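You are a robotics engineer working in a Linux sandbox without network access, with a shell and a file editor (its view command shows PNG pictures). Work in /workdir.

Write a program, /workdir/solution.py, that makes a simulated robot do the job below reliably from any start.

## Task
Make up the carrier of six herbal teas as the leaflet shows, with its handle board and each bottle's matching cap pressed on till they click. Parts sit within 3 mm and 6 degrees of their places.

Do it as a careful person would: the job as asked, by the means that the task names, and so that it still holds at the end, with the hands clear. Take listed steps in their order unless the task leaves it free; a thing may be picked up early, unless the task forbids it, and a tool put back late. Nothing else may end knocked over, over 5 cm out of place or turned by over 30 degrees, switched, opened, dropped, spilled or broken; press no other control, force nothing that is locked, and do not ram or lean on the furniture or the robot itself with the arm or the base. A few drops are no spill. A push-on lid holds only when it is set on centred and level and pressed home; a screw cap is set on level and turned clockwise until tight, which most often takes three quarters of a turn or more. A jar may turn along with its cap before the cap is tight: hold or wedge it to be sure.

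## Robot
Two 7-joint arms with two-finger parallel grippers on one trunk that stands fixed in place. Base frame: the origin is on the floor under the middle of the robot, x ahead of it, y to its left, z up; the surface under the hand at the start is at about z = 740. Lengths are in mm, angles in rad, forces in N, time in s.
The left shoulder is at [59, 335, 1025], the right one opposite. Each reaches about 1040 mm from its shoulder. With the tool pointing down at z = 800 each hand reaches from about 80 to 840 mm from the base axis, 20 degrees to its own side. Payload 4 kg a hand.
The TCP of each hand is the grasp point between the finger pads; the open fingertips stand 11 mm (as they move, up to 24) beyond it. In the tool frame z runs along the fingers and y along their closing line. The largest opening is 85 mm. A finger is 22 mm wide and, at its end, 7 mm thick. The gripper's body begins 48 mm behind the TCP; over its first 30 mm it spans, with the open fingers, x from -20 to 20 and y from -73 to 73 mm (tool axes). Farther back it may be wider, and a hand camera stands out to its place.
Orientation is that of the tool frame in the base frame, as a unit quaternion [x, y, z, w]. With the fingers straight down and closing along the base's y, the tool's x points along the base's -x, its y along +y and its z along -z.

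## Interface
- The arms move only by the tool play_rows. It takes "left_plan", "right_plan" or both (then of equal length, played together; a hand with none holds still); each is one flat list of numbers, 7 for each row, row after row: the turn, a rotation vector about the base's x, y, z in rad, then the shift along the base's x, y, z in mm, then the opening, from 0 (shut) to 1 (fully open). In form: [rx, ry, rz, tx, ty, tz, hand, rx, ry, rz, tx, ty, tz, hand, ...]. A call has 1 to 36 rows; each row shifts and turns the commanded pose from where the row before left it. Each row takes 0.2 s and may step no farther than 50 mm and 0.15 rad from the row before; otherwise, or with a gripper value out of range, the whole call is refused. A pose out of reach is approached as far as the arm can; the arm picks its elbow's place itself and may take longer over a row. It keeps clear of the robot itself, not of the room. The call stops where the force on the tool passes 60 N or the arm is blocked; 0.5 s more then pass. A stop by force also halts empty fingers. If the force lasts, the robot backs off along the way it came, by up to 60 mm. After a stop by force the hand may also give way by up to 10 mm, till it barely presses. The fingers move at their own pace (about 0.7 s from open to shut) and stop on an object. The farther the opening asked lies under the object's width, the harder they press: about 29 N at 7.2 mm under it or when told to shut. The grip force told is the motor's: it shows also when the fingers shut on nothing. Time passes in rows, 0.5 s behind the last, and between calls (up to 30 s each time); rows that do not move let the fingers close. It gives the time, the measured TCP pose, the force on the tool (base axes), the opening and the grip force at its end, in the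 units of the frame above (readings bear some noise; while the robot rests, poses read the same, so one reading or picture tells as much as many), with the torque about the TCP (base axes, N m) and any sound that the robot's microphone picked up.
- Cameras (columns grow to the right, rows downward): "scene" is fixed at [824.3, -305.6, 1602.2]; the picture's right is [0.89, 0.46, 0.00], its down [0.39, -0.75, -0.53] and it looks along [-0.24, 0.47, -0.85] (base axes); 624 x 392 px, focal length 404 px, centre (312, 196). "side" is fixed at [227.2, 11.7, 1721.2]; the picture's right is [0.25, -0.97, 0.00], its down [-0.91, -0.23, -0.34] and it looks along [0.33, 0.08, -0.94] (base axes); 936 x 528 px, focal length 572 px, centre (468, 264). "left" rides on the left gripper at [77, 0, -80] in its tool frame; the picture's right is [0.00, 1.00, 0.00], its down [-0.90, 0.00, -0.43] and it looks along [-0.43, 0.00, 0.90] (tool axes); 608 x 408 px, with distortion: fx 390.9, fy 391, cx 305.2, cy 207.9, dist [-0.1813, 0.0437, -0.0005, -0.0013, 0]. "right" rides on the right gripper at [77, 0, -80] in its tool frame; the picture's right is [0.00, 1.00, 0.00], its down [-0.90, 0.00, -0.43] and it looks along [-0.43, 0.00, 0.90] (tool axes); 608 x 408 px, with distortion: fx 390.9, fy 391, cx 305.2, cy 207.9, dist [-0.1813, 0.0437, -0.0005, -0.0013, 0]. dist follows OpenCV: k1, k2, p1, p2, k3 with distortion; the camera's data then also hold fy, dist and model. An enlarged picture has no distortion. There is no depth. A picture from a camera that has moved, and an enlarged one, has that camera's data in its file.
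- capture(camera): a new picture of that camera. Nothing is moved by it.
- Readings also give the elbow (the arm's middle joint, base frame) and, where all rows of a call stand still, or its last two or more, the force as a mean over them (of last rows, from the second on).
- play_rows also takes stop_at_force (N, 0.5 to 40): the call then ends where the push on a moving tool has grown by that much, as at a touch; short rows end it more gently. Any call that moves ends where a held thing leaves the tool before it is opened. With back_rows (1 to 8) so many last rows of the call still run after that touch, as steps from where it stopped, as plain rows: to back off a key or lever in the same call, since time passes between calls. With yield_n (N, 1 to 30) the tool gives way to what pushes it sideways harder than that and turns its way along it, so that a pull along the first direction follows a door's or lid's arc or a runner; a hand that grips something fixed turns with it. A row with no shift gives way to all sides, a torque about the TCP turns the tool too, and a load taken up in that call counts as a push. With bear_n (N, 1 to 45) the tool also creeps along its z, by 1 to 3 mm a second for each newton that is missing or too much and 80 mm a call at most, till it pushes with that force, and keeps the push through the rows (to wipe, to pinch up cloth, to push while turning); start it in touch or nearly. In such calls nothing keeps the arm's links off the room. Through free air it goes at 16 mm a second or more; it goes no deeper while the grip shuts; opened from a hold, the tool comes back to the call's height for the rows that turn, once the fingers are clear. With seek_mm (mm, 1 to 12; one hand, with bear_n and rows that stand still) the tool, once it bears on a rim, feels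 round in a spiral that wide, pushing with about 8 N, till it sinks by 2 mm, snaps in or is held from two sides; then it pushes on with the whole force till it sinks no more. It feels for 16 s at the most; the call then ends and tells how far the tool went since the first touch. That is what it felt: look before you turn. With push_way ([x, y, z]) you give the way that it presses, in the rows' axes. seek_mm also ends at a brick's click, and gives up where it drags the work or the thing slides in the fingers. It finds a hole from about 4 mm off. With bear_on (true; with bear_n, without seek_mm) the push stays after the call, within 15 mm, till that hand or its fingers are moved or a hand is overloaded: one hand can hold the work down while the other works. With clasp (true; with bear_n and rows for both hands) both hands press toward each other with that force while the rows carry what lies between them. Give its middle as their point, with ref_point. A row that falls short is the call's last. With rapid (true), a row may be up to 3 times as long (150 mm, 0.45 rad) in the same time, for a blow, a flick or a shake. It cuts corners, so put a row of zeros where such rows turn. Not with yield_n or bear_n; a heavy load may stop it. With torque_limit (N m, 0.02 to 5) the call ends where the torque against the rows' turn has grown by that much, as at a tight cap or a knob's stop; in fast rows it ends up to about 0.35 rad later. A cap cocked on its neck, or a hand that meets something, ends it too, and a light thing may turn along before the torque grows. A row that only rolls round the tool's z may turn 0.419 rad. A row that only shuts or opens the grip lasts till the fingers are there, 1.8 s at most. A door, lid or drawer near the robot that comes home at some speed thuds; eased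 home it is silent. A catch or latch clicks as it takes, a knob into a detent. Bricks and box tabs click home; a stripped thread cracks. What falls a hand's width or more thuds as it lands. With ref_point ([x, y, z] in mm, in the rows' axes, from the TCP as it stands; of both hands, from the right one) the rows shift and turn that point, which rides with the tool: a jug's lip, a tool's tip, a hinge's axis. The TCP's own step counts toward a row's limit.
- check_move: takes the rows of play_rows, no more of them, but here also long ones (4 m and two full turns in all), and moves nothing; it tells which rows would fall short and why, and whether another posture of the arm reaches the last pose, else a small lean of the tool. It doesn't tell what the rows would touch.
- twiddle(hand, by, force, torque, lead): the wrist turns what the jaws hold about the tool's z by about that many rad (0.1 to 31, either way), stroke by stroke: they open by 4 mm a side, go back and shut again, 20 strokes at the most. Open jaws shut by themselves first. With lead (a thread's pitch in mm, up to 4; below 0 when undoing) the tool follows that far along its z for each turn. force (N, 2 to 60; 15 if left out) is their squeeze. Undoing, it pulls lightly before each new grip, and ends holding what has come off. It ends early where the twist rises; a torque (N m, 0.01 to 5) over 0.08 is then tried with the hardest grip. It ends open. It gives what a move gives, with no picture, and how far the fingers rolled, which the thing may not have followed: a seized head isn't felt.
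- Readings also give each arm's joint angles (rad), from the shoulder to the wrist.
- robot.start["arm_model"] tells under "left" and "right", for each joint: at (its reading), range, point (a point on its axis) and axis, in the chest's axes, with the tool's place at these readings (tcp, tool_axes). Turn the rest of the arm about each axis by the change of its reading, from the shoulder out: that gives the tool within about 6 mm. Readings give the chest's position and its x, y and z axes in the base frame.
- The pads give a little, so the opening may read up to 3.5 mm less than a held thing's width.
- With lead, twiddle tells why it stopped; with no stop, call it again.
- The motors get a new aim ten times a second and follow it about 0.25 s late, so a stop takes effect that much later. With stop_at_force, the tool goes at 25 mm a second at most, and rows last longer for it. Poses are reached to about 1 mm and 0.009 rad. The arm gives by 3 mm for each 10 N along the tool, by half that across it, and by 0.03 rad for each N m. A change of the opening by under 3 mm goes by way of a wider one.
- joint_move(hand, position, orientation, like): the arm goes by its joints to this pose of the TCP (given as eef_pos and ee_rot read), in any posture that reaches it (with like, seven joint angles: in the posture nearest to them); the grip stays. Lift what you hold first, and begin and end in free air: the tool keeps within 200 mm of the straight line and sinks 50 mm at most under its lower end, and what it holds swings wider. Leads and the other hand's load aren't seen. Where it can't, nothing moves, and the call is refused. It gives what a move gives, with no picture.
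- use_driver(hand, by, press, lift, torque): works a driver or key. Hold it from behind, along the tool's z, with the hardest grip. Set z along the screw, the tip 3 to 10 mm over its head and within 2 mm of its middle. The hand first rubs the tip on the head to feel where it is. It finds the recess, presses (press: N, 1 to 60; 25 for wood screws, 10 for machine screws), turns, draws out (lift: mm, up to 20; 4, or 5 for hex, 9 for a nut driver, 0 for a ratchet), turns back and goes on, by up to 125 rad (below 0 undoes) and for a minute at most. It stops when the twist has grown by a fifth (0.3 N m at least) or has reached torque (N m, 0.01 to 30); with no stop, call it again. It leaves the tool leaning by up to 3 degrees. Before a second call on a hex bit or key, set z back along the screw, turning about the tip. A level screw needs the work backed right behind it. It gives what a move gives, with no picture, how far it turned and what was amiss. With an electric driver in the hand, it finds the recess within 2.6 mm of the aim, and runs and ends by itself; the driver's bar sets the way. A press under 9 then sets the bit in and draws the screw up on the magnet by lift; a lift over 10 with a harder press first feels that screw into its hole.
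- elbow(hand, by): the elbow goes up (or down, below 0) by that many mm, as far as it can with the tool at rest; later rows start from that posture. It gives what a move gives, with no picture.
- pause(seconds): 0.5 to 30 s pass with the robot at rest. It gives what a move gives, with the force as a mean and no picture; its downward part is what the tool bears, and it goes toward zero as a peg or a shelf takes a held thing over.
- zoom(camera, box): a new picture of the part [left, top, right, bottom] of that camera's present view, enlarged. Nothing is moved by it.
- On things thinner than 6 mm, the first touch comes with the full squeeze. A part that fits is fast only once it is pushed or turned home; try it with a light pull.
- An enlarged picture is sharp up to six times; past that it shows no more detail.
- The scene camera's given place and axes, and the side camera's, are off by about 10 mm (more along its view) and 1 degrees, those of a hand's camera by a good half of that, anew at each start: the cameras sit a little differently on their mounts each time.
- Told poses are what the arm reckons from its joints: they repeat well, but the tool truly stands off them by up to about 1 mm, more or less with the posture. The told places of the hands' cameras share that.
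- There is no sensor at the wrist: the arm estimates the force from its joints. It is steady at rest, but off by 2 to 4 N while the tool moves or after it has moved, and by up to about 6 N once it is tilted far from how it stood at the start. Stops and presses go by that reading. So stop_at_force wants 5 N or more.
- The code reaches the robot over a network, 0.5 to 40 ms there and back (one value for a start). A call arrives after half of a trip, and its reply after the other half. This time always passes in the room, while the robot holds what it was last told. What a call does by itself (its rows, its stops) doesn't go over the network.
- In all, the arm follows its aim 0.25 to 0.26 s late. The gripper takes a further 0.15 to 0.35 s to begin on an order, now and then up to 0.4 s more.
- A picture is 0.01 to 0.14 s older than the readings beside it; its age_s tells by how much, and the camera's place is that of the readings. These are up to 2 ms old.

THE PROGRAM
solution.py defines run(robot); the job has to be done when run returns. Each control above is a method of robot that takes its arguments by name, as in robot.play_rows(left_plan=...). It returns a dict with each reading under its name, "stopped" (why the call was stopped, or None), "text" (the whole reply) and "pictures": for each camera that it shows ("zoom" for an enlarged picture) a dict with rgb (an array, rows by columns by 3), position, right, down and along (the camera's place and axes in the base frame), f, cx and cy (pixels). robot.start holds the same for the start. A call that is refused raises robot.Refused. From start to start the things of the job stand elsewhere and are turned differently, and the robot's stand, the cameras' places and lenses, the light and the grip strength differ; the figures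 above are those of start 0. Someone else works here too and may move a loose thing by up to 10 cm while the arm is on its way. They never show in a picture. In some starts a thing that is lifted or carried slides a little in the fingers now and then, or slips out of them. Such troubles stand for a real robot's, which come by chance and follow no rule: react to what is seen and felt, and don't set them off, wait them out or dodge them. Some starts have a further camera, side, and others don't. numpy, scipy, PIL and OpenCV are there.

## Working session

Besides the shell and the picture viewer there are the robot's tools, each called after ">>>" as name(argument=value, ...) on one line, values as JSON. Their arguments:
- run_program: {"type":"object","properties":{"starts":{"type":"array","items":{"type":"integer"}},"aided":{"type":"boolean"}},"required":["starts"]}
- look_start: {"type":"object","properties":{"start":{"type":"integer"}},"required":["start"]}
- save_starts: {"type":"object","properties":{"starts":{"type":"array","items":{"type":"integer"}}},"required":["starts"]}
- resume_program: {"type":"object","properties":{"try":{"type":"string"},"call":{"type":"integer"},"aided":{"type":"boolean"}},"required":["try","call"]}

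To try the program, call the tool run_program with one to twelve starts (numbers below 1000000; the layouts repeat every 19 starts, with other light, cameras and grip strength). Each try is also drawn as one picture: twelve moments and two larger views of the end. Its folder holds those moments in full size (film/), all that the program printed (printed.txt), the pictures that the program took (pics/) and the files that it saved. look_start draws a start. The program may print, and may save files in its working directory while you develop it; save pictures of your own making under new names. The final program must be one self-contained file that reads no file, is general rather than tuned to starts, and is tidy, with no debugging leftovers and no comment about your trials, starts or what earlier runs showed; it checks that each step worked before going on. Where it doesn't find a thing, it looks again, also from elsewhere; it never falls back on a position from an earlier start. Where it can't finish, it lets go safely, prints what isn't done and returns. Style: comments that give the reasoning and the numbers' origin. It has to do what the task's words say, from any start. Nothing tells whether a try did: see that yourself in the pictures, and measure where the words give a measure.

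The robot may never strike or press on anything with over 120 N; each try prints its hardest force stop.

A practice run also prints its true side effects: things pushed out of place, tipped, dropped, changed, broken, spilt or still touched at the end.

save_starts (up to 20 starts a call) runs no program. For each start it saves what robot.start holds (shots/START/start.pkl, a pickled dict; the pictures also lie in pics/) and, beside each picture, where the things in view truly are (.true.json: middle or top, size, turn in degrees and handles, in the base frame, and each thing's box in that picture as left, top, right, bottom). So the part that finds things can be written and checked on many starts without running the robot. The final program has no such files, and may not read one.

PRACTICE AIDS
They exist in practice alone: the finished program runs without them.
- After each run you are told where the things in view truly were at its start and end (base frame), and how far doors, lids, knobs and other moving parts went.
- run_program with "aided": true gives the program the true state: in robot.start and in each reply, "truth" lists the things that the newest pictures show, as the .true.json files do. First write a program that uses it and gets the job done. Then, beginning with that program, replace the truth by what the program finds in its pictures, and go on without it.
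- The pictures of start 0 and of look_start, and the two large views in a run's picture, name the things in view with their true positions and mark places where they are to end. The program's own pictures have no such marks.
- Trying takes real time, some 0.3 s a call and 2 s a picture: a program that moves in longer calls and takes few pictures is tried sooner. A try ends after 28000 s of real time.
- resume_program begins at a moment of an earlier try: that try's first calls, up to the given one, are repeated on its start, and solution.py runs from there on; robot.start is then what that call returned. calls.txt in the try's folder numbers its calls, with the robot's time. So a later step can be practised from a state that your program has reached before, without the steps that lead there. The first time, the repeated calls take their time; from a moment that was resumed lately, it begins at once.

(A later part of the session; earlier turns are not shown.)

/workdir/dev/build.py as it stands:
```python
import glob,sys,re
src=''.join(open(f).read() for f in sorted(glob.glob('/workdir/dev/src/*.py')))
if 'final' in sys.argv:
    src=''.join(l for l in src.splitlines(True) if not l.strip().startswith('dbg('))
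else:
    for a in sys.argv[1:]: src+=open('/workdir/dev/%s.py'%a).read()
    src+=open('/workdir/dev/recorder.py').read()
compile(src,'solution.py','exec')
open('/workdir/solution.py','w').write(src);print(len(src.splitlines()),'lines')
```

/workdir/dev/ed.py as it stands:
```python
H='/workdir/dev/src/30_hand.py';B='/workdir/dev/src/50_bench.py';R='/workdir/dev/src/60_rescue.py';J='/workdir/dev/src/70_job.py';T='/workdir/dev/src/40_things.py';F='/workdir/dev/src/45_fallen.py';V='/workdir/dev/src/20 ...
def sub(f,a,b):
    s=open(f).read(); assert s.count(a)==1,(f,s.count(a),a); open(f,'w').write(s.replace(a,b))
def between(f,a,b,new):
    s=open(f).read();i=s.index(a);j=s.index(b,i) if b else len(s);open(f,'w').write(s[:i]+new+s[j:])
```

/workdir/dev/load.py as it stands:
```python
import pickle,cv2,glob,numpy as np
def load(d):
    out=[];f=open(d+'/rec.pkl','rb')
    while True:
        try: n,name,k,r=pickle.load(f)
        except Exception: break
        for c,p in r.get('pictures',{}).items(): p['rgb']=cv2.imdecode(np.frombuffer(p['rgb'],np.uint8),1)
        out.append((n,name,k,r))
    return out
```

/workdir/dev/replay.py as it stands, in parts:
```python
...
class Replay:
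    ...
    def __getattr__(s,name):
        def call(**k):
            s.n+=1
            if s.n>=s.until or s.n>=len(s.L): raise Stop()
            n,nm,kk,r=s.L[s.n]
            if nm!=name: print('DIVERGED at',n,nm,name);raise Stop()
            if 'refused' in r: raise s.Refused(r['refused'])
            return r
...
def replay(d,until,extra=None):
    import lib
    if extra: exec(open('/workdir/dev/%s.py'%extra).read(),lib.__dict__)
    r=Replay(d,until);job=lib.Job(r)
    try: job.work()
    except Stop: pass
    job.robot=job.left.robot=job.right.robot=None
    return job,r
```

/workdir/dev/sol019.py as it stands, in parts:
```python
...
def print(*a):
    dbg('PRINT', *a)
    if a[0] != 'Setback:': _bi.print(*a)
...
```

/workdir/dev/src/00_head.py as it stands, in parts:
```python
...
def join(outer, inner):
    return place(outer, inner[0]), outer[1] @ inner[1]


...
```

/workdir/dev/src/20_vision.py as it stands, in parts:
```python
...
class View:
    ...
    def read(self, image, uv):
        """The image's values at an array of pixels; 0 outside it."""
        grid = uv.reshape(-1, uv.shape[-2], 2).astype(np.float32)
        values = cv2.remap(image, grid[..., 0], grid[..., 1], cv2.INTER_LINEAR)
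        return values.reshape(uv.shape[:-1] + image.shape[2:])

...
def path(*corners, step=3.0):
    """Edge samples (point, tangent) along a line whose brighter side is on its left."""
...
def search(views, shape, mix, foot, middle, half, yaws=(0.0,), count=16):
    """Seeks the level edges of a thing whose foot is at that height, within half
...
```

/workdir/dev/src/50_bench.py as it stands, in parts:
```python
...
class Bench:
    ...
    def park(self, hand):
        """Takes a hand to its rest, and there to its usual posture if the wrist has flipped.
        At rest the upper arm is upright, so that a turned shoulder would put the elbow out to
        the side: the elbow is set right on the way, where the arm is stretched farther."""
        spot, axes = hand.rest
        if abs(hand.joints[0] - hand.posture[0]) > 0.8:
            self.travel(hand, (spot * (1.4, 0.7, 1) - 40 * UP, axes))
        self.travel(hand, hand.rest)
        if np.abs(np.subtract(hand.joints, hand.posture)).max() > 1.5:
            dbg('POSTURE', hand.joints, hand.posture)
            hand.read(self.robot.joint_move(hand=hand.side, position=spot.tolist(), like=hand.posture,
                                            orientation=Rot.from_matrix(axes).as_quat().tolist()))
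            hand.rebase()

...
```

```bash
        way, ready = tips[1][:, 2], backed(tips, tip(spread(pinch)))
        hand.go(backed(ready, 35), pace=15)
        touched = hand.feel(7, (27, 3), (8 + pinch.deeper, 1), way=way)
        short = (ready[0] - hand.pose[0]) @ way
        dbg('felt', touched, '%.1f' % short)
        if short > (1.0 if 0 < pinch.least < 1 else 2.5):
            raise Setback(f'the fingers touched something on the way to the {thing}', thing.middle())
        # The tips swing forward as the fingers close.
        hand.go(backed(hand.pose if touched else hand.aim, tip(pinch.width) - tip(spread(pinch))), pace=10)
        hand.grip(0)
        for back in (5, 3) if pinch.width == 5 else ():
            if hand.opening > pinch.width + 3:      # the pads hold what it leans on too: a shallower grip
                dbg('SHALLOWER', hand.opening)
                hand.grip(hand.opening + 4)
                hand.go(backed(hand.aim, back), pace=10)
                hand.grip(0)
        if abs(hand.opening - pinch.width) > 3.8:
            raise Setback(f'the fingers missed the {thing}', thing.middle())
        # The pads have squared the part and brought it to their middle.
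        hold = undo(backed(pinch.pose, (tips[0] - hand.pose[0]) @ way))
        hand.load, hand.hold, hand.width, hand.first = thing, hold, pinch.width, None
        hand.source = None if upright(pinch) else hand.pose

    def review(self, hand):
        """Looks with both cameras how the load really sits: it may have swung about the
        closing line, which the holder's alone can't tell. Gives that swing in rad."""
        own, load = hand.look(), hand.load
        views = own, self.other(hand).look().without(hand.fingers(own.tool))
        pivot = join(own.tool, at(0, 0, tip(hand.width) - 10))
        within = join(undo(pivot), join(own.tool, hand.hold))

        def edges(eye):
            rows = silhouette(load.kind, place(undo(within), eye))
            return np.c_[place(within, rows[:, :3]), rows[:, 3:] @ within[1].T]

        # In doubt, it has not swung, or only a little.
        fits = []
        for swing in np.arange(-0.75, 0.8, 0.15):
            start = join(pivot, (np.zeros(3), turn((0, swing, 0))))
            start = nudge(views[1], edges, None, start, lattice((8, 2), 0, (8, 2), 0, (0.06, 0.03), 0))
            pose, agree = fit(views, edges, None, start, (2, 0.7, 2, 0.01, 0.05, 0.01))
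            fits.append((pose, agree - 0.15 * abs(swing)))
        fits.append((pivot, fit(views, edges, None, pivot, (1, 0.7, 1, 0.01, 0.01, 0.01))[1] + 0.04))
        pose, agree = max(fits, key=SECOND)
        dbg('review', load, '%.2f' % agree, place(undo(pivot), pose[0]), np.degrees(rotvec(pivot[1].T @ pose[1])))
        shift, axes = join(undo(pivot), pose if agree > 0.33 else pivot)
        swing = rotvec(axes) * (0, 1, 0)
        load.pose = join(join(pivot, (shift * (1, 0, 1), turn(swing))), within)
        hand.hold = join(undo(own.tool), load.pose)
        return abs(swing[1])

    def hand_over(self, giver, given):
        """The other hand takes the load over in the air. If the load
        has swung in the pads, the meeting is planned anew."""
        taker, thing = self.other(giver), giver.load
        for last in (False, False, True):
            given = given._replace(pose=backed(undo(giver.hold), -tip(given.width)))
            pinch, pose = self.meeting(giver, thing.kind, given)
            if not pinch:
                raise Setback(f'the {thing} cannot change hands as it is held')
            self.travel(giver, giver.carrying(pose))
            ready = backed(join(pose, pinch.pose), tip(spread(pinch)))
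            taker.go(*taker.route(taker.aim, backed(ready, 130))[1:], opening=spread(pinch), pace=30)
            if self.review(giver) < 0.15 or last:
                break
            self.park(taker)
        taker.go(backed(join(thing.pose, pinch.pose), tip(spread(pinch)) + 45), pace=20)
        self.close_on(taker, thing, pinch)
        giver.let_go(min(WIDE, giver.width + 14))
        giver.go(backed(giver.aim, 30), backed(giver.aim, 110), pace=15)
        self.park(giver)

    def spots(self, hand):
        """Free places on the worktop for the load, those with most room round them first.
        Places from which it is hard to take again come last."""
        load = hand.load
        foot = np.unique(load.points()[:, :2].round(), axis=0) @ np.eye(2, 3)
        places = lattice((165, 15), (315, 15), (180, 15)) + (585, 115, 0)       # x, y, yaw within reach
        feet = np.einsum('kij,nj->kni', spin(places[:, 2:])[:, :2], foot) + places[:, None, :2]
        # The gripper passes over the caps and the rack, but needs room beside taller things.
        others = np.vstack([hull for t in self.things() for hull in t.hulls()])
        tall = others[others[:, 2] > TABLE + 30]
        low, high = (cKDTree(some[:, :2]).query(feet)[0].min(1) for some in (others, tall))
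        far = norm(places[:, :2] - hand.aim[0][:2], axis=1)
        cost = 50 / np.clip(low, 1, 30) + 250 / np.clip(high, 1, 110) + far / 300
        around = (foot[:, None] + lattice((8, 4), (8, 4), 0)).reshape(-1, 3)
        fingers, awkward = hand_points(round(hand.width + 20)), []
        for k in np.argsort(cost + 99 * (low < 11))[:min(2500, (low >= 11).sum())]:
            pose = at(*places[k, :2], TABLE, places[k, 2])
            there = hand.carrying(pose)
            if (hand.spare(raised(there, 30)) > 0 and hand.strain(there) < 1
                    and bare(self.views, place(pose, around)) and self.clearance(place(there, fingers)) > 6):
                if len(awkward) < 150 and not self.handy(Thing(load.kind, pose, load.colour)):
                    awkward.append(pose)
                else:
                    yield pose
        yield from awkward

    def set_down(self, hand):
        """Stands the load on the worktop, by touch. A board stands on its edge. A place
        where that fails is not tried again, be it out of reach or not free after all."""
        load, touches = hand.load, 0
        for pose in self.spots(hand):
            if any(apart(pose, other) < 60 for other in self.refused):
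                continue
            dbg('set_down', load, pose[0], heading(pose[1][:, 0]))
            self.refused.append(pose)
            there = hand.carrying(pose)
            self.travel(hand, hand.within_reach(raised(there, 30)), above=True)
            hand.go(hand.within_reach(raised(there, 60)), raised(there, 28), pace=20)
            hand.feel(7, (14, 3), (24, 1.5))
            over, touches = join(hand.pose, hand.hold)[0][2] - TABLE, touches + 1
            dbg('stood %.1f' % over)
            hand.go(hand.pose)
            if over < 11 or touches > 3:        # on a cap it would stand 14.5 mm high
                # The fingers are drawn back till nothing of the load is left between them.
                points = hand.load_points()
                depth = tip(hand.width) - points[np.abs(points[:, 0]) < 25, 2].min(initial=0)
                hand.let_go(hand.width + 20)
                load.pose, self.refused = pose, []
                self.loose.append(load)
                clear = backed(hand.aim, np.clip(depth + 8, 25, 80))
                hand.go(clear, hand.within_reach(raised(clear, 20)), pace=12)
                return
        raise Setback(f'there is no free place for the {load}')

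    def lay_back(self, hand):
        """Lays the load where and as it was picked up, by touch."""
        self.travel(hand, hand.within_reach(raised(hand.source, 40)))
        hand.feel(7, (45, 2))
        hand.let_go(min(WIDE, hand.width + 10))
        hand.go(backed(hand.pose, 45), pace=12)

    def best_way(self, thing, cloud):
        """The hand and pinch for a part, if there is one from which it can be stood up."""
        for _, hand, pinch in self.pick_ways(thing, cloud)[:12]:
            if upright(pinch) or self.meeting(hand, thing.kind, pinch)[0]:
                return hand, pinch
        return None, None

    def press_on(self, hand, tips, opening, force):
        """Brings the fingertips down on something by touch; tips is their pose on it."""
        self.park(self.other(hand))
        self.travel(hand, hand.within_reach(raised(backed(tips, tip(opening)), 25)), opening)
        return hand.feel(force, (12, 3), (34, 1.0))

    def slides(self, thing, cloud, opening):
        """Ways to draw a part aside, as (hand, its fingertips' pose, shift), those that end on
        open worktop first. It may shove caps on its way, but nothing else."""
        body, tree = place(thing.pose, thing.points()), cKDTree(cloud)
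        others = [t for t in self.things() if t is not thing and t.kind != 'cap']
        plan = cKDTree(np.vstack([cloud] + [hull for t in others for hull in t.hulls()])[:, :2])

        def hits(points):
            return ((np.min([t.gaps(points) for t in others], 0) < -2) | (tree.query(points)[0] < 2.5)).sum()

        def crowding(shift):
            x, y, _ = thing.middle() + shift
            afar = max(0, abs(x - 580) - 120) + max(0, abs(y - 100) - 280)  # from where the hands work well
            near = np.exp(-plan.query((body + shift)[:, :2])[0] / 25).mean()
            return near + (afar + norm(shift) / 3) / 300

        def can_draw(hand, tips, way):
            poses = [backed((tips[0] + s, tips[1]), tip(opening)) for s in (*way[::3], way[-1])]
            if any(hand.spare(raised(pose, 25)) < 0 or hand.strain(pose) > 1 for pose in poses):
                return False
            points = np.vstack([place(raised(pose, 7), hand_points(opening)) for pose in poses])
            return (self.clearance(points, thing) > 2
                    and tree.query(points, distance_upper_bound=4)[0].min() > 3)

        tops = thing.middle() + np.outer((0, 35, -35) if thing.kind in OUTLINE else (0,), thing.pose[1][:, 0])
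        tops[:, 2] = [body[norm((body - top)[:, :2], axis=1) < 22, 2].max() for top in tops]
        grips = [(hand, (top, tool(yaw, tilt))) for top in tops for tilt in (5, 15, 25, 35)
                 for yaw in (0, -30, 30, -60, 60) for hand in (self.left, self.right)]
        at_first = hits(body)
        for shift in sorted((s for s in lattice((135, 15), (135, 15), 0) if norm(s) > 25), key=crowding):
            way = np.outer(np.linspace(0, 1, int(norm(shift) / 5)), shift)
            if all(hits(body + s) <= at_first + 2 for s in way):
                yield from itertools.islice(((*grip, shift) for grip in grips if can_draw(*grip, way)), 1)

    def draw_aside(self, thing, cloud):
        """Draws a part, with the fingertips pressed on its top, to where it can be gripped."""
        opening, here = 30 * (thing.kind in OUTLINE), thing.pose
        ways = list(itertools.islice(self.slides(thing, cloud, opening), 30))
        if not ways:
            raise Setback(f'the {thing} cannot be gripped as it lies', thing.middle())

        def cost(way):
            thing.pose = here[0] + way[2], here[1]
            if thing.kind in OUTLINE and abs(here[1][2, 1]) > 0.9:
                thing.pose = laid_flat(thing)
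            return min(map(FIRST, self.pick_ways(thing, cloud)), default=99)

        hand, tips, shift = ways[np.argmin([cost(way) + rank / 30 for rank, way in enumerate(ways)])]
        thing.pose = here[0] + shift, here[1]
        dbg('DRAW', hand.side, thing, tips[0], shift, len(ways))
        self.lost = thing.middle()
        if self.press_on(hand, tips, opening, 7):
            rows = int(norm(shift) / 5)
            hand.play([(STILL, shift / rows)] * rows, bear_n=8)
        hand.play([(STILL, 6 * UP)] * 4)
        hand.rebase()       # the tool has crept to keep its push

    def make_room(self, thing, cloud):
        """Moves away a standing part that bars a pinch, or else the fallen part itself."""
        loose, self.loose = self.loose, []
        pinch = self.best_way(thing, cloud)[1]
        self.loose = loose
        if pinch and loose:
            points = place(thing.pose, reaching(pinch))
            barring = min(loose, key=lambda t: t.gaps(points).min())
            if barring.gaps(points).min() < 1 and self.best_way(barring, cloud)[1]:
                self.loose.remove(barring)
                self.fallen.append(barring)
                return self.rescue(barring, cloud)
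        return self.draw_aside(thing, cloud)

    def rescue(self, thing, cloud):
        """Picks a part up as it lies, changes hands if it can't be stood up so, and sets it down.
        Two grips that failed at one place mean that something unseen is in the way."""
        hand, pinch = self.best_way(thing, cloud)
        if not pinch:
            self.make_room(thing, cloud)
            return
        if sum(norm(thing.middle() - middle) < 12 for _, middle in self.tried) % 3 == 2:
            self.tried.append((thing.pose, thing.middle()))
            self.draw_aside(thing, cloud)
            return
        ready = backed(join(thing.pose, pinch.pose), tip(spread(pinch)))
        dbg('RESCUE', hand.side, pinch.middle, pinch.width, 'tilt %.0f' % np.degrees(angle(ready[1][:, 2], -UP)), '' if upright(pinch) else 'handover')
        self.tried.append((join(thing.pose, closed(pinch)), thing.middle()))
        self.park(self.other(hand))
        self.travel(hand, hand.within_reach(backed(ready, 45)), spread(pinch))
        self.close_on(hand, thing, pinch)
        self.fallen.remove(thing)
        hand.feel(25, (25, 3), way=UP)      # gently, as it may be caught under something
        if not upright(pinch):
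            self.hand_over(hand, pinch)
            hand = self.other(hand)
        self.set_down(hand)
        self.park(hand)
E
cat > src/70_job.py <<'E'


# ---------------------------------------------------------------- the job

# How far above its seat a part's foot meets the first thing that it could catch on.
ENTRY = {'divider': 54.0, 'handle': 66.0, 'bottle': 66.0, 'cap': 10.5}
# Where a part is tried if it catches: a board has only 1 mm of play along its length.
MISSES = (0, 0), (0, 0), (-1.3, 0), (1.3, 0), (-2.6, 0), (2.6, 0), (0, 1.5), (0, -1.5)
SLIDE = 12.0        # how far a part may have slid down in the fingers unseen
ATTEMPTS = 20       # rounds of trying or putting right for one step


class Job(Rescuer):
    """Takes the parts that stand ready and puts them in their seats."""

    def __init__(self, robot):
        super().__init__(robot)
        self.upset = False  # after a setback, till all that is needed stands ready again
        self.awkward = []   # standing parts, once for each time that they could not be taken
        self.retaken = []   # boards that were found standing at a new place

    def spot(self, hand, thing):
        """Looks at a loose part from close by; it must be about where it was,
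        and no bottle may have come to stand beside it."""
        views = [hand.look()]
        for bottle in find_bottles(views, thing.pose[0], 140, 0.75):
            if self.outside(bottle) and min(apart(bottle.pose, t.pose) for t in self.things()) > 15:
                raise Setback('a bottle has been moved')
        pose, agree = thing.fitted(views, sideways(9, 1, (0.06, 0.02) if thing.kind in OUTLINE else 0))
        dbg('spot', thing, pose[0], pose[0] - thing.pose[0], '%.2f' % agree)
        if agree < 0.5 or thing.kind == 'cap' and hollow(views, pose):
            raise Setback(f'the {thing} is not as it was', thing.pose[0])
        thing.pose = pose

    def settle(self, hand, thing, reach):
        """A last look at a part between or just under the fingers."""
        view = hand.look()
        ways = lattice((1.5 if thing.kind in OUTLINE else reach, 0.75), (reach, 0.75), 0, 0, 0, 0)
        pose, agree = thing.fitted([view], ways, 0.7)
        dbg('settle', thing, pose[0] - thing.pose[0], '%.2f' % agree)
        if agree < 0.45:
            raise Setback(f'the {thing} has been moved', thing.pose[0])
        thing.pose = pose
        return view

    def sight_carrier(self, hand, view):
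        """Finds the carrier's rim again, less what the load and the parts in it hide.
        Someone may have moved it by 10 cm, so it is sought that far if it doesn't fit well."""
        view, before = view.without(hand.load.hulls()), self.carrier.pose

        def tried(pose):
            self.move_carrier(pose)
            clear = view.without(over_rim(self.placed + self.loose))
            return self.carrier.fitted([clear], sideways(6, 1, (0.03, 0.015)))

        pose, agree = tried(before)
        if agree < 0.7:
            yaws = heading(before[1][:, 0]) + np.arange(-45, 46, 1.5)
            for elsewhere, _ in search([view], RIM, WOOD, TABLE, before[0], 120, yaws, 2):
                found = tried(elsewhere)
                if found[1] > max(0.7, agree + 0.2):
                    pose, agree = found
        dbg('carrier', pose[0], '%.2f' % heading(pose[1][:, 0]), pose[0] - before[0], '%.2f' % agree)
        self.move_carrier(pose if agree > 0.45 else before)
        if agree <= 0.45:
            raise Setback('the carrier is not where it was')

    def sight_load(self, hand, view, hold):
        """Where a bottle or cap is seen in the tool frame. Between the pads
        it can only slide along them and swing about the closing line."""
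        load = hand.load
        pivot = np.array([0, 0, HEIGHT[load.kind] - 6]), np.eye(3)

        def edges(eye):
            return load.edges(eye + pivot[0]) - np.r_[pivot[0], 0, 0, 0]

        pose = join(join(view.tool, hold), pivot)
        slack = (3, 0.5, 3, 0.005, 0.08, 0.005)
        best = fit([view], edges, load.mix, pose, slack, 1.5)
        if best[1] < 0.7:
            pose = nudge(view, edges, load.mix, pose, lattice((8, 1), 0, (SLIDE, 1), 0, (0.36, 0.04), 0))
            again = fit([view], edges, load.mix, pose, slack, 1.5)
            best = again if again[1] > best[1] + 0.15 else best
        return join(undo(view.tool), join(best[0], undo(pivot))), best[1]

    def check_load(self, hand, view):
        """Follows a slide in the fingers. The change since the grip is used, so that what the
        fit always gets wrong drops out; a pixel or so comes with the changing light. A board
        is seen edge-on and shows too little: there the touch tells."""
        load, (hold, first) = hand.load, hand.first
        if load.kind not in OUTLINE:
            seen, agree = self.sight_load(hand, view, first)
            then, now = join(view.tool, first), join(view.tool, seen)
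            shape = load.edges(place(undo(then), view.eye))
            uv, left = view.across(place(then, shape[:, :3]), shape[:, 3:] @ then[1].T)
            gaps = ((view.pixels(place(now, shape[:, :3])) - uv) * left).sum(1)
            moved = (np.abs(gaps) * view.sees(uv)).max()
            slid = moved > 1.5 and agree > 0.4 and now[0][2] < then[0][2] + 2       # nothing slides upward
            hand.hold = join(join(seen, undo(first)), hold) if slid else hold
            dbg('load', load, '%.2f moved %.1f' % (agree, moved), place(undo(hold), hand.hold[0]), np.degrees(rotvec(hold[1].T @ hand.hold[1])), 'SLIDE' if slid else 'slide?' if moved > 1.5 else '')
        load.pose = join(view.tool, hand.hold)

    def take(self, hand, kind, colour, goal):
        """Grips the loose part of that sort that suits the goal best."""
        plans = [(self.choose(hand, t, goal), t) for t in self.loose if (t.kind, t.colour) == (kind, colour)]
        if not plans:
            raise Setback(f'no {Thing(kind, goal, colour)} stands ready')
        plan, thing = min(plans, key=lambda found: found[0].cost)
        if plan.cost == np.inf:
            self.awkward += [thing] * 2
            raise Setback(f'there is no room to grip the {thing}')
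        thing.pose, thing.turn = plan.here, goal[1].T @ plan.there[1]
        dbg('take', thing, thing.pose[0], 'cost %.1f yaw %.0f put %.0f tilt %.0f' % (plan[0], heading(thing.pose[1][:, 0]), heading(plan.there[1][:, 0]), np.degrees(angle(plan.grip[1][:, 2], -UP))))

        def over(height):
            return raised(join(thing.pose, plan.grip), height)

        self.awkward.append(thing)
        self.travel(hand, hand.within_reach(over(60)), OPENING[kind][0], above=True)
        self.spot(hand, thing)
        hand.go(over(28))
        self.settle(hand, thing, 6)
        hand.go(over(22))
        if hand.feel(8, (22, 4)):
            raise Setback(f'the fingers touched something on the way to the {thing}', thing.pose[0])
        hand.grip(0)
        if abs(hand.opening - WIDTH[kind]) > 3.8:       # the pads give by 3.5 mm at most
            raise Setback(f'the fingers missed the {thing}', thing.pose[0])
        view = self.settle(hand, thing, 8)
        self.awkward.remove(thing)
        self.loose.remove(thing)
        hand.load, hand.width, hand.source = thing, WIDTH[kind], None
        hand.hold = join(undo(view.tool), thing.pose)
        hand.first = hand.hold, None if kind in OUTLINE else self.sight_load(hand, view, hand.hold)[0]

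    def target(self, hand, seat):
        """Looks at the load and at where it is to go; gives that pose."""
        view = hand.look()
        self.check_load(hand, view)
        self.sight_carrier(hand, view)
        goal = self.goal(seat)
        return goal[0], goal[1] @ hand.load.turn

    def mouth(self, hand, goal):
        """The cap's seat on the bottle as it really stands: it has 2 mm of play in its cell."""
        bottle = min((t for t in self.placed if t.kind == 'bottle'), key=lambda t: apart(t.pose, goal))
        view = hand.look()
        self.check_load(hand, view)
        level = bottle.pose[0][2] + 140     # the handle's bar may hide the mouth; its hole does not
        hidden = [hull for t in self.placed if t.kind == 'handle' for hull in t.hulls(level)]
        pose, agree = bottle.fitted([view.without(hand.load.hulls() + hidden)], sideways(5, 0.5))
        dbg('mouth', pose[0], pose[0] - bottle.pose[0], '%.2f' % agree)
        if agree < 0.5:
            raise Setback(f'the mouth of the {bottle} was not made out')
        bottle.pose, bottle.seat = pose, join(undo(self.carrier.pose), pose)
        return place(pose, (0, 0, CAPPED)), goal[1]

    def lower(self, hand, goal):
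        """Lowers the load from just over its entry by touch; True if it is home. The stop
        comes a quarter second late, so the rows are short where a touch is likely."""
        kind = hand.load.kind

        def short():
            return (join(hand.pose, hand.hold)[0] - goal[0])[2]

        hand.clicked = False
        legs = [(30, 1.0)] if kind == 'cap' else [(25.5, 1.5), (ENTRY[kind] - 25, 4), (21, 1.5)]
        hand.feel(7, *legs)
        dbg('lowered %.1f' % short(), hand.clicked, (hand.stopped or '')[:50])
        # A snap takes some force, and a divider may drag in its grooves. That force is
        # only used once the part is well in: at its entry, a stop means that it has caught.
        stiff = {'cap': short() < 7, 'handle': short() < SLIDE + 6, 'divider': 2 < short() < ENTRY[kind] - 15}
        if stiff.get(kind) and not hand.clicked:
            hand.feel(22, (max(short(), 0) + 10, 1.0))
            dbg('pressed %.1f' % short(), hand.clicked, (hand.stopped or '')[:50])
        home = hand.clicked if kind in ('cap', 'handle') else short() < SLIDE
        hand.play([(STILL, max(0.0, (hand.pose[0] - hand.aim[0])[2]) * UP)])      # takes the push off
        return home

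    def seat(self, thing, goal):
        thing.pose, thing.seat = goal, join(undo(self.carrier.pose), goal)
        self.placed.append(thing)

    def put(self, hand, seat):
        """Brings the load to its seat, lets go and looks whether it is there."""
        load, kind = hand.load, hand.load.kind
        # A bottle comes down 10 mm off the handle; a cap waits over the handle, where
        # the camera sees the mouth past it.
        aside = {'bottle': (10 * np.sign(seat[0]), 0, 0), 'cap': (-35, 0, 44)}.get(kind, (0, 0, 0))
        over, clear = (ENTRY[kind] + height for height in ((8, 60) if kind == 'cap' else (SLIDE, 16)))

        def waiting(goal):
            pose = goal[0] + self.carrier.pose[1] @ aside + (ENTRY[kind] + 18) * UP, goal[1]
            return hand.within_reach(hand.carrying(pose))

        # The handle and the leaning hand would hide the carrier, so that look is from short of it.
        goal = self.goal(seat)
        short = goal[0] - [0, 110 * (kind == 'handle'), 0], goal[1] @ load.turn
        self.travel(hand, waiting(short), above=True)
        for _ in range(3):
            before = self.carrier.pose
            goal = self.target(hand, seat)
            self.travel(hand, waiting(goal), above=True)
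            if apart(before, self.carrier.pose) < 15:
                break
        for miss in MISSES:
            if kind == 'cap':
                goal = self.mouth(hand, goal)
                hand.go(hand.carrying(raised(goal, clear)), pace=20)
            else:
                hand.go(waiting(goal), pace=20)
                goal = self.target(hand, seat)
            aim = place(goal, (*miss, 0)), goal[1]
            hand.go(hand.carrying(raised(aim, over)), pace=15)
            if self.lower(hand, goal):
                break
            hand.go(hand.carrying(raised(aim, clear)), waiting(goal), pace=10)
            if kind == 'handle':
                # A swing of one degree puts its foot 3 mm off, and only its face shows that.
                self.look_from(self.left, goal[0][0] - 170, goal[0][1] + 70, 1190, 45)
                self.review(hand)
        else:
            raise Setback(f'the {load} does not go in')
        hand.load = None
        self.seat(load, goal)
        hand.grip(OPENING[kind][1])
        hand.go(raised(hand.aim, 20), raised(hand.aim, 68), pace=20)
        pose, agree = load.fitted([hand.look()], sideways(4, 0.5))
        dbg('placed', load, pose[0] - goal[0], '%.2f' % agree)
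        if not hand.clicked and (agree < 0.45 or norm(pose[0] - goal[0]) > 5):
            self.placed.remove(load)
            raise Setback(f'the {load} does not sit right', goal[0])

    def handle_bars(self, goal):
        """Whether the handle stands so close beside the dividers that the gripper,
        146 mm wide, has under 3 mm of room at each of them."""
        dividers = [t for t in self.loose if t.kind == 'divider']
        return (any(t.kind == 'handle' and apart(t.pose, d.pose) < 70 for t in self.loose for d in dividers)
                and min(self.choose(self.left, t, goal).cost for t in dividers) > 12)

    def step(self, kind, colour, seat):
        hand, right, goal = self.user(kind), self.right, self.goal(seat)
        if kind == 'divider' and self.handle_bars(goal):
            # The right hand holds it out of the way till it is due: toward the robot, just over the caps.
            self.park(self.left)
            self.take(right, 'handle', None, self.goal(STEPS[2][2]))
            self.travel(right, (right.aim[0] + (-120, -85, 28), right.aim[1]))
        if kind == 'handle':
            self.park(self.left)
            # It goes up nearer the carrier, away from the other job's things.
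            back = right.aim[0] + (0, 125, 0), right.aim[1]
            if right.load and self.clearance(place(back, right.load_points())) > 12:
                right.go(back, pace=30)
        if not hand.load:
            self.take(hand, kind, colour, goal)
        self.put(hand, seat)
        if kind == 'handle':
            self.park(right)

    def attempt(self, action, *arguments):
        """Runs an action; True if it went without a setback."""
        try:
            action(*arguments)
            return True
        except (Setback, self.robot.Refused) as setback:
            print('Setback:', str(setback)[:75])
            self.upset = True
            if getattr(setback, 'near', None) is not None:
                self.lost = setback.near
            return False

    def retire(self, hand):
        if hand.load and hand.source:
            self.lay_back(hand)
        elif hand.load:
            self.set_down(hand)
        self.park(hand)

    def clear_hands(self):
        """Draws both hands back from what they touch, sets down what they hold and parks them."""
        hands = sorted((self.left, self.right), key=lambda hand: hand.load is not None)
        for hand in hands:
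            if not hand.load:
                hand.grip(min(WIDE, max(hand.ask, hand.opening + 15)))
                self.attempt(hand.go, hand.within_reach(backed(hand.aim, 30)))
        # If one can't get away, the other may have been in its way.
        for hand in [hand for hand in hands if not self.attempt(self.retire, hand)]:
            self.retire(hand)

    def give_up(self, hand):
        """Lowers a load that found no free place till it rests on something, and lets go."""
        hand.feel(7, (place(hand.pose, hand.load_points())[:, 2].min() - TABLE + 10, 4))
        hand.let_go(min(WIDE, hand.width + 12))
        hand.go(hand.within_reach(backed(hand.pose, 60)), pace=12)
        self.park(hand)

    def dropped_home(self, thing, step):
        """Whether a part has dropped into the seat that was due. One that snaps in is pressed on."""
        goal, hand, snaps = self.goal(step[2]), self.user(thing.kind), thing.kind in ('handle', 'cap')
        if ((thing.kind, thing.colour) != step[:2] or angle(thing.pose[1][:, 2], UP) > 0.12
                or apart(thing.pose, goal) > 6 or not -6 < (thing.pose[0] - goal[0])[2] < 6 + 8 * snaps):
            return False
        if snaps:
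            top = place(goal, (0, 0, HEIGHT[thing.kind]))
            self.press_on(hand, hand.within_reach(raised((top, tool(0, 0)), 4)), 0, 22)
            proud = place(hand.pose, hand_points(0))[:, 2].min() - top[2]
            dbg('PROUD', proud)
            hand.go(hand.within_reach(raised(hand.aim, 25)), pace=12)
            if proud > 3:
                return False
        self.seat(thing, goal)
        return True

    def stuck(self):
        """The sort of a standing part that twice could not be taken where it is, if there is
        one. From now on it counts as fallen, so that it is moved to where there is room."""
        for thing in self.loose:
            elsewhere = [t for t in self.awkward if apart(thing.pose, t.pose) > 12]
            if len(self.awkward) - len(elsewhere) > 1:
                self.awkward, self.lost = elsewhere, thing.pose[0]
                self.loose.remove(thing)
                return [(thing.kind, thing.colour)]
        return []

    def recover(self, thorough):
        """After a setback: looks at everything anew and stands up one part, if one is needed.
        The handle may lie on others, so it comes early. A part that is not yet due can wait
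        till others have made room, unless the step keeps failing: then it may be in the way."""
        wanted = STEPS[len(self.placed):]
        self.clear_hands()
        self.survey(wanted)
        stuck, missing = self.stuck(), self.missing(wanted)
        sorts = stuck + [sort for sort in missing if sort[0] == 'handle'] + self.missing(wanted[:1])
        sorts += missing if thorough else []
        self.fallen = [t for t in self.fallen if (t.kind, t.colour) in set(missing) - set(sorts[:1])]
        self.upset = bool(sorts)
        if not sorts:
            return
        thing, cloud = self.seek(*sorts[0])
        body = place(thing.pose, thing.points())
        self.unseen = [t for t in self.unseen if (t.gaps(body) < 0).mean() < 0.15
                       and (t.kind != thing.kind or missing.count(sorts[0]) > 1)]
        if self.dropped_home(thing, wanted[0]):
            return
        stands = abs(thing.pose[0][2] - TABLE - 9) < 13 and angle(thing.pose[1][:, 2], UP) < 0.04
        new = not stuck and all(apart(thing.pose, t.pose) > 12 for t in self.retaken)
        if thing.kind in OUTLINE and stands and new and self.outside(thing) and self.handy(thing):
            # It stands, but the survey only looks for boards where they stood before.
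            self.retaken.append(thing)
            self.loose.append(Thing(thing.kind, at(*thing.pose[0], heading(thing.pose[1][:, 0]))))
        else:
            self.fallen.append(thing)
            self.rescue(thing, cloud)

    def confirm(self):
        """A last look from above at the handle and the caps; each bottle is under its cap."""
        x, y, _ = self.carrier.pose[0]
        views = [self.look_from(self.left, x + dx, y, 1120, tilt)
                 for dx, tilt in ((-50, 15), (0, 25), (50, 30))]
        self.park(self.left)
        for thing in self.placed:
            if thing.kind in ('cap', 'handle'):
                agree = max(thing.fitted([view], sideways(6, 1))[1] for view in views)
                dbg('final', thing, '%.2f' % agree)
                if agree < 0.45:
                    print(f'Not confirmed: the {thing} is not seen in its place')

    def begin(self):
        views = []
        if not self.left.posture:
            self.unfold(self.right)
            views = self.unfold(self.left)
        self.survey(STEPS, views)
        self.dot = self.find_dot()

    def work(self):
        """Takes the steps in their order, till all are done, one has used up
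        its attempts, or a part has been sought all over three times in vain."""
        attempts, setbacks = collections.Counter(), collections.Counter()
        while len(self.placed) < len(STEPS) and attempts[len(self.placed)] < ATTEMPTS and self.vain < 3:
            due = len(self.placed)
            attempts[due] += 1
            if not self.dot:
                self.attempt(self.begin)
            elif self.upset:
                self.attempt(self.recover, setbacks[due] > 1)
            elif not self.attempt(self.step, *STEPS[due]):
                setbacks[due] += 1
        if self.upset and not self.attempt(self.clear_hands):
            for hand in (self.left, self.right):
                if hand.load:
                    self.attempt(self.give_up, hand)
        if self.placed:
            self.attempt(self.confirm)
        left = collections.Counter(str(Thing(kind, None, colour))
                                   for kind, colour, _ in STEPS[len(self.placed):])
        print('Not done: ' + ', '.join(f'{count} {name}' for name, count in left.items()) if left else 'Done')


def run(robot):
    Job(robot).work()
E
python build.py final && awk 'length>110' ../solution.py | wc -l; awk 'length>110 {print NR": "$0}' ../solution.py
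```

```text
2125 lines
1
974:     table = model[cKDTree(model).query(np.stack(np.meshgrid(*ticks, indexing='ij'), -1))[1]].astype(np.float32)
```

```bash
cd /workdir/dev && python - <<'E'
from ed import *
sub(F,'''    table = model[cKDTree(model).query(np.stack(np.meshgrid(*ticks, indexing='ij'), -1))[1]].astype(np.float32)
''','''    cells = np.stack(np.meshgrid(*ticks, indexing='ij'), -1)
    table = model[cKDTree(model).query(cells)[1]].astype(np.float32)
''')
E
cat > same.py <<'E'
"""replays a recorded run through the current source and reports calls that differ: same.py RUN until [harness..]"""
import glob,sys,time
sys.path.insert(0,'/workdir/dev')
from load import load
src=''.join(open(f).read() for f in sorted(glob.glob('/workdir/dev/src/*.py')))
if '-novia' in sys.argv: src=src.replace('hand.posture[0]) > 0.8','hand.posture[0]) > 99')
for a in sys.argv[3:]:
    if a[0]!='-': src+=open('/workdir/dev/%s.py'%a).read()
G={'dbg':lambda *a:None}
exec(compile(src,'all','exec'),G)
import numpy as np
class Stop(BaseException): pass
class Replay:
    class Refused(Exception): pass
    def __init__(s,d,until): s.L=load(d);s.start=s.L[0][3];s.n=0;s.until=until;s.bad=0
    def __getattr__(s,name):
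        def call(**k):
            s.n+=1
            if s.n>=s.until or s.n>=len(s.L): raise Stop()
            n,nm,kk,r=s.L[s.n]
            if nm!=name or set(k)!=set(kk): print('DIVERGED at',n,nm,name,list(k),list(kk));raise Stop()
            for key in k:
                a,b=k[key],kk[key]
                if isinstance(a,list):
                    if len(a)!=len(b) or np.abs(np.subtract(a,b)).max()>0.02:
                        print('differs',n,key,len(a)//7,len(b)//7,np.round(np.reshape(a,(-1,7)).sum(0)-np.reshape(b,(-1,7)).sum(0),2) if 'plan' in key else '');s.bad+=1
                        if s.bad>8: raise Stop()
                elif a!=b: print('differs',n,key,a,b)
            if 'refused' in r: raise s.Refused(r['refused'])
            return r
        return call
r=Replay(sys.argv[1],int(sys.argv[2]));t=time.time()
try: G['run'](r)
except Stop: pass
print(sys.argv[1],'replayed',r.n,'of',len(r.L),'%.0fs'%(time.time()-t))
E
(timeout 550 python same.py ../runs/019_start73 9999 drop boards -novia > /tmp/s1.txt 2>&1 &  timeout 550 python same.py ../runs/019_start82 9999 drop boards -novia > /tmp/s2.txt 2>&1; wait); cat /tmp/s1.txt /tmp/s2.txt
```

```text
Setback: the divider has slipped out
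Setback: the divider has slipped out
Setback: the handle has slipped out
differs 198 left_plan 9 7 [ 0.000e+00  0.000e+00 -0.000e+00 -1.000e-02  1.895e+01  2.450e+01
  5.900e-01]
Setback: the arm fell short
differs 199 left_plan 2 19 [  -0.52    0.51    1.51   95.73 -305.34 -215.47   -4.65]
differs 200 left_plan 2 2 [-0.    0.    0.   -0.04 18.4  23.7   0.  ]
Setback: the arm fell short
DIVERGED at 201 play_rows play_rows ['right_plan'] ['left_plan']
../runs/019_start73 replayed 201 of 273 68s
Setback: the divider has slipped out
differs 143 right_plan 11 7 [  0.     0.     0.   -10.33   2.85  50.17   1.18]
Setback: the arm fell short
DIVERGED at 144 play_rows play_rows ['left_plan'] ['right_plan']
../runs/019_start82 replayed 144 of 626 143s
```

```bash
cd /workdir/dev && sed -i "s/^if '-novia' in sys.argv: src=src.replace('hand.posture\[0\]) > 0.8','hand.posture\[0\]) > 99')/if '-novia' in sys.argv: src=src.replace('hand.posture[0]) > 0.8','hand.posture[0]) > 99').replace('np.clip(depth + 8, 25, 80)','25')/" same.py && grep -n novia same.py && (timeout 570 python same.py ../runs/019_start75 9999 drop boards -novia > /tmp/s1.txt 2>&1 &  timeout 570 python same.py ../runs/019_start82 9999 drop boards -novia > /tmp/s2.txt 2>&1; wait); cat /tmp/s1.txt /tmp/s2.txt
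```

```text
6:if '-novia' in sys.argv: src=src.replace('hand.posture[0]) > 0.8','hand.posture[0]) > 99').replace('np.clip(depth + 8, 25, 80)','25')
Setback: the divider has slipped out
Setback: the divider has slipped out
Setback: the arm fell short
differs 92 right_plan 36 36 [  0.35   0.22   0.07 -33.47   0.21   3.26   0.  ]
differs 93 right_plan 9 9 [  0.11  -0.09  -0.03 -11.53  -0.21  -1.23   0.  ]
Setback: the arm fell short
DIVERGED at 94 elbow play_rows ['left_plan'] ['hand', 'by']
../runs/019_start75 replayed 94 of 589 23s
Setback: the divider has slipped out
Setback: the divider has slipped out
Setback: the handle has slipped out
boards in
../runs/019_start82 replayed 625 of 626 324s
```

```bash
cd /workdir
python dev/build.py
```

```text
2188 lines
```

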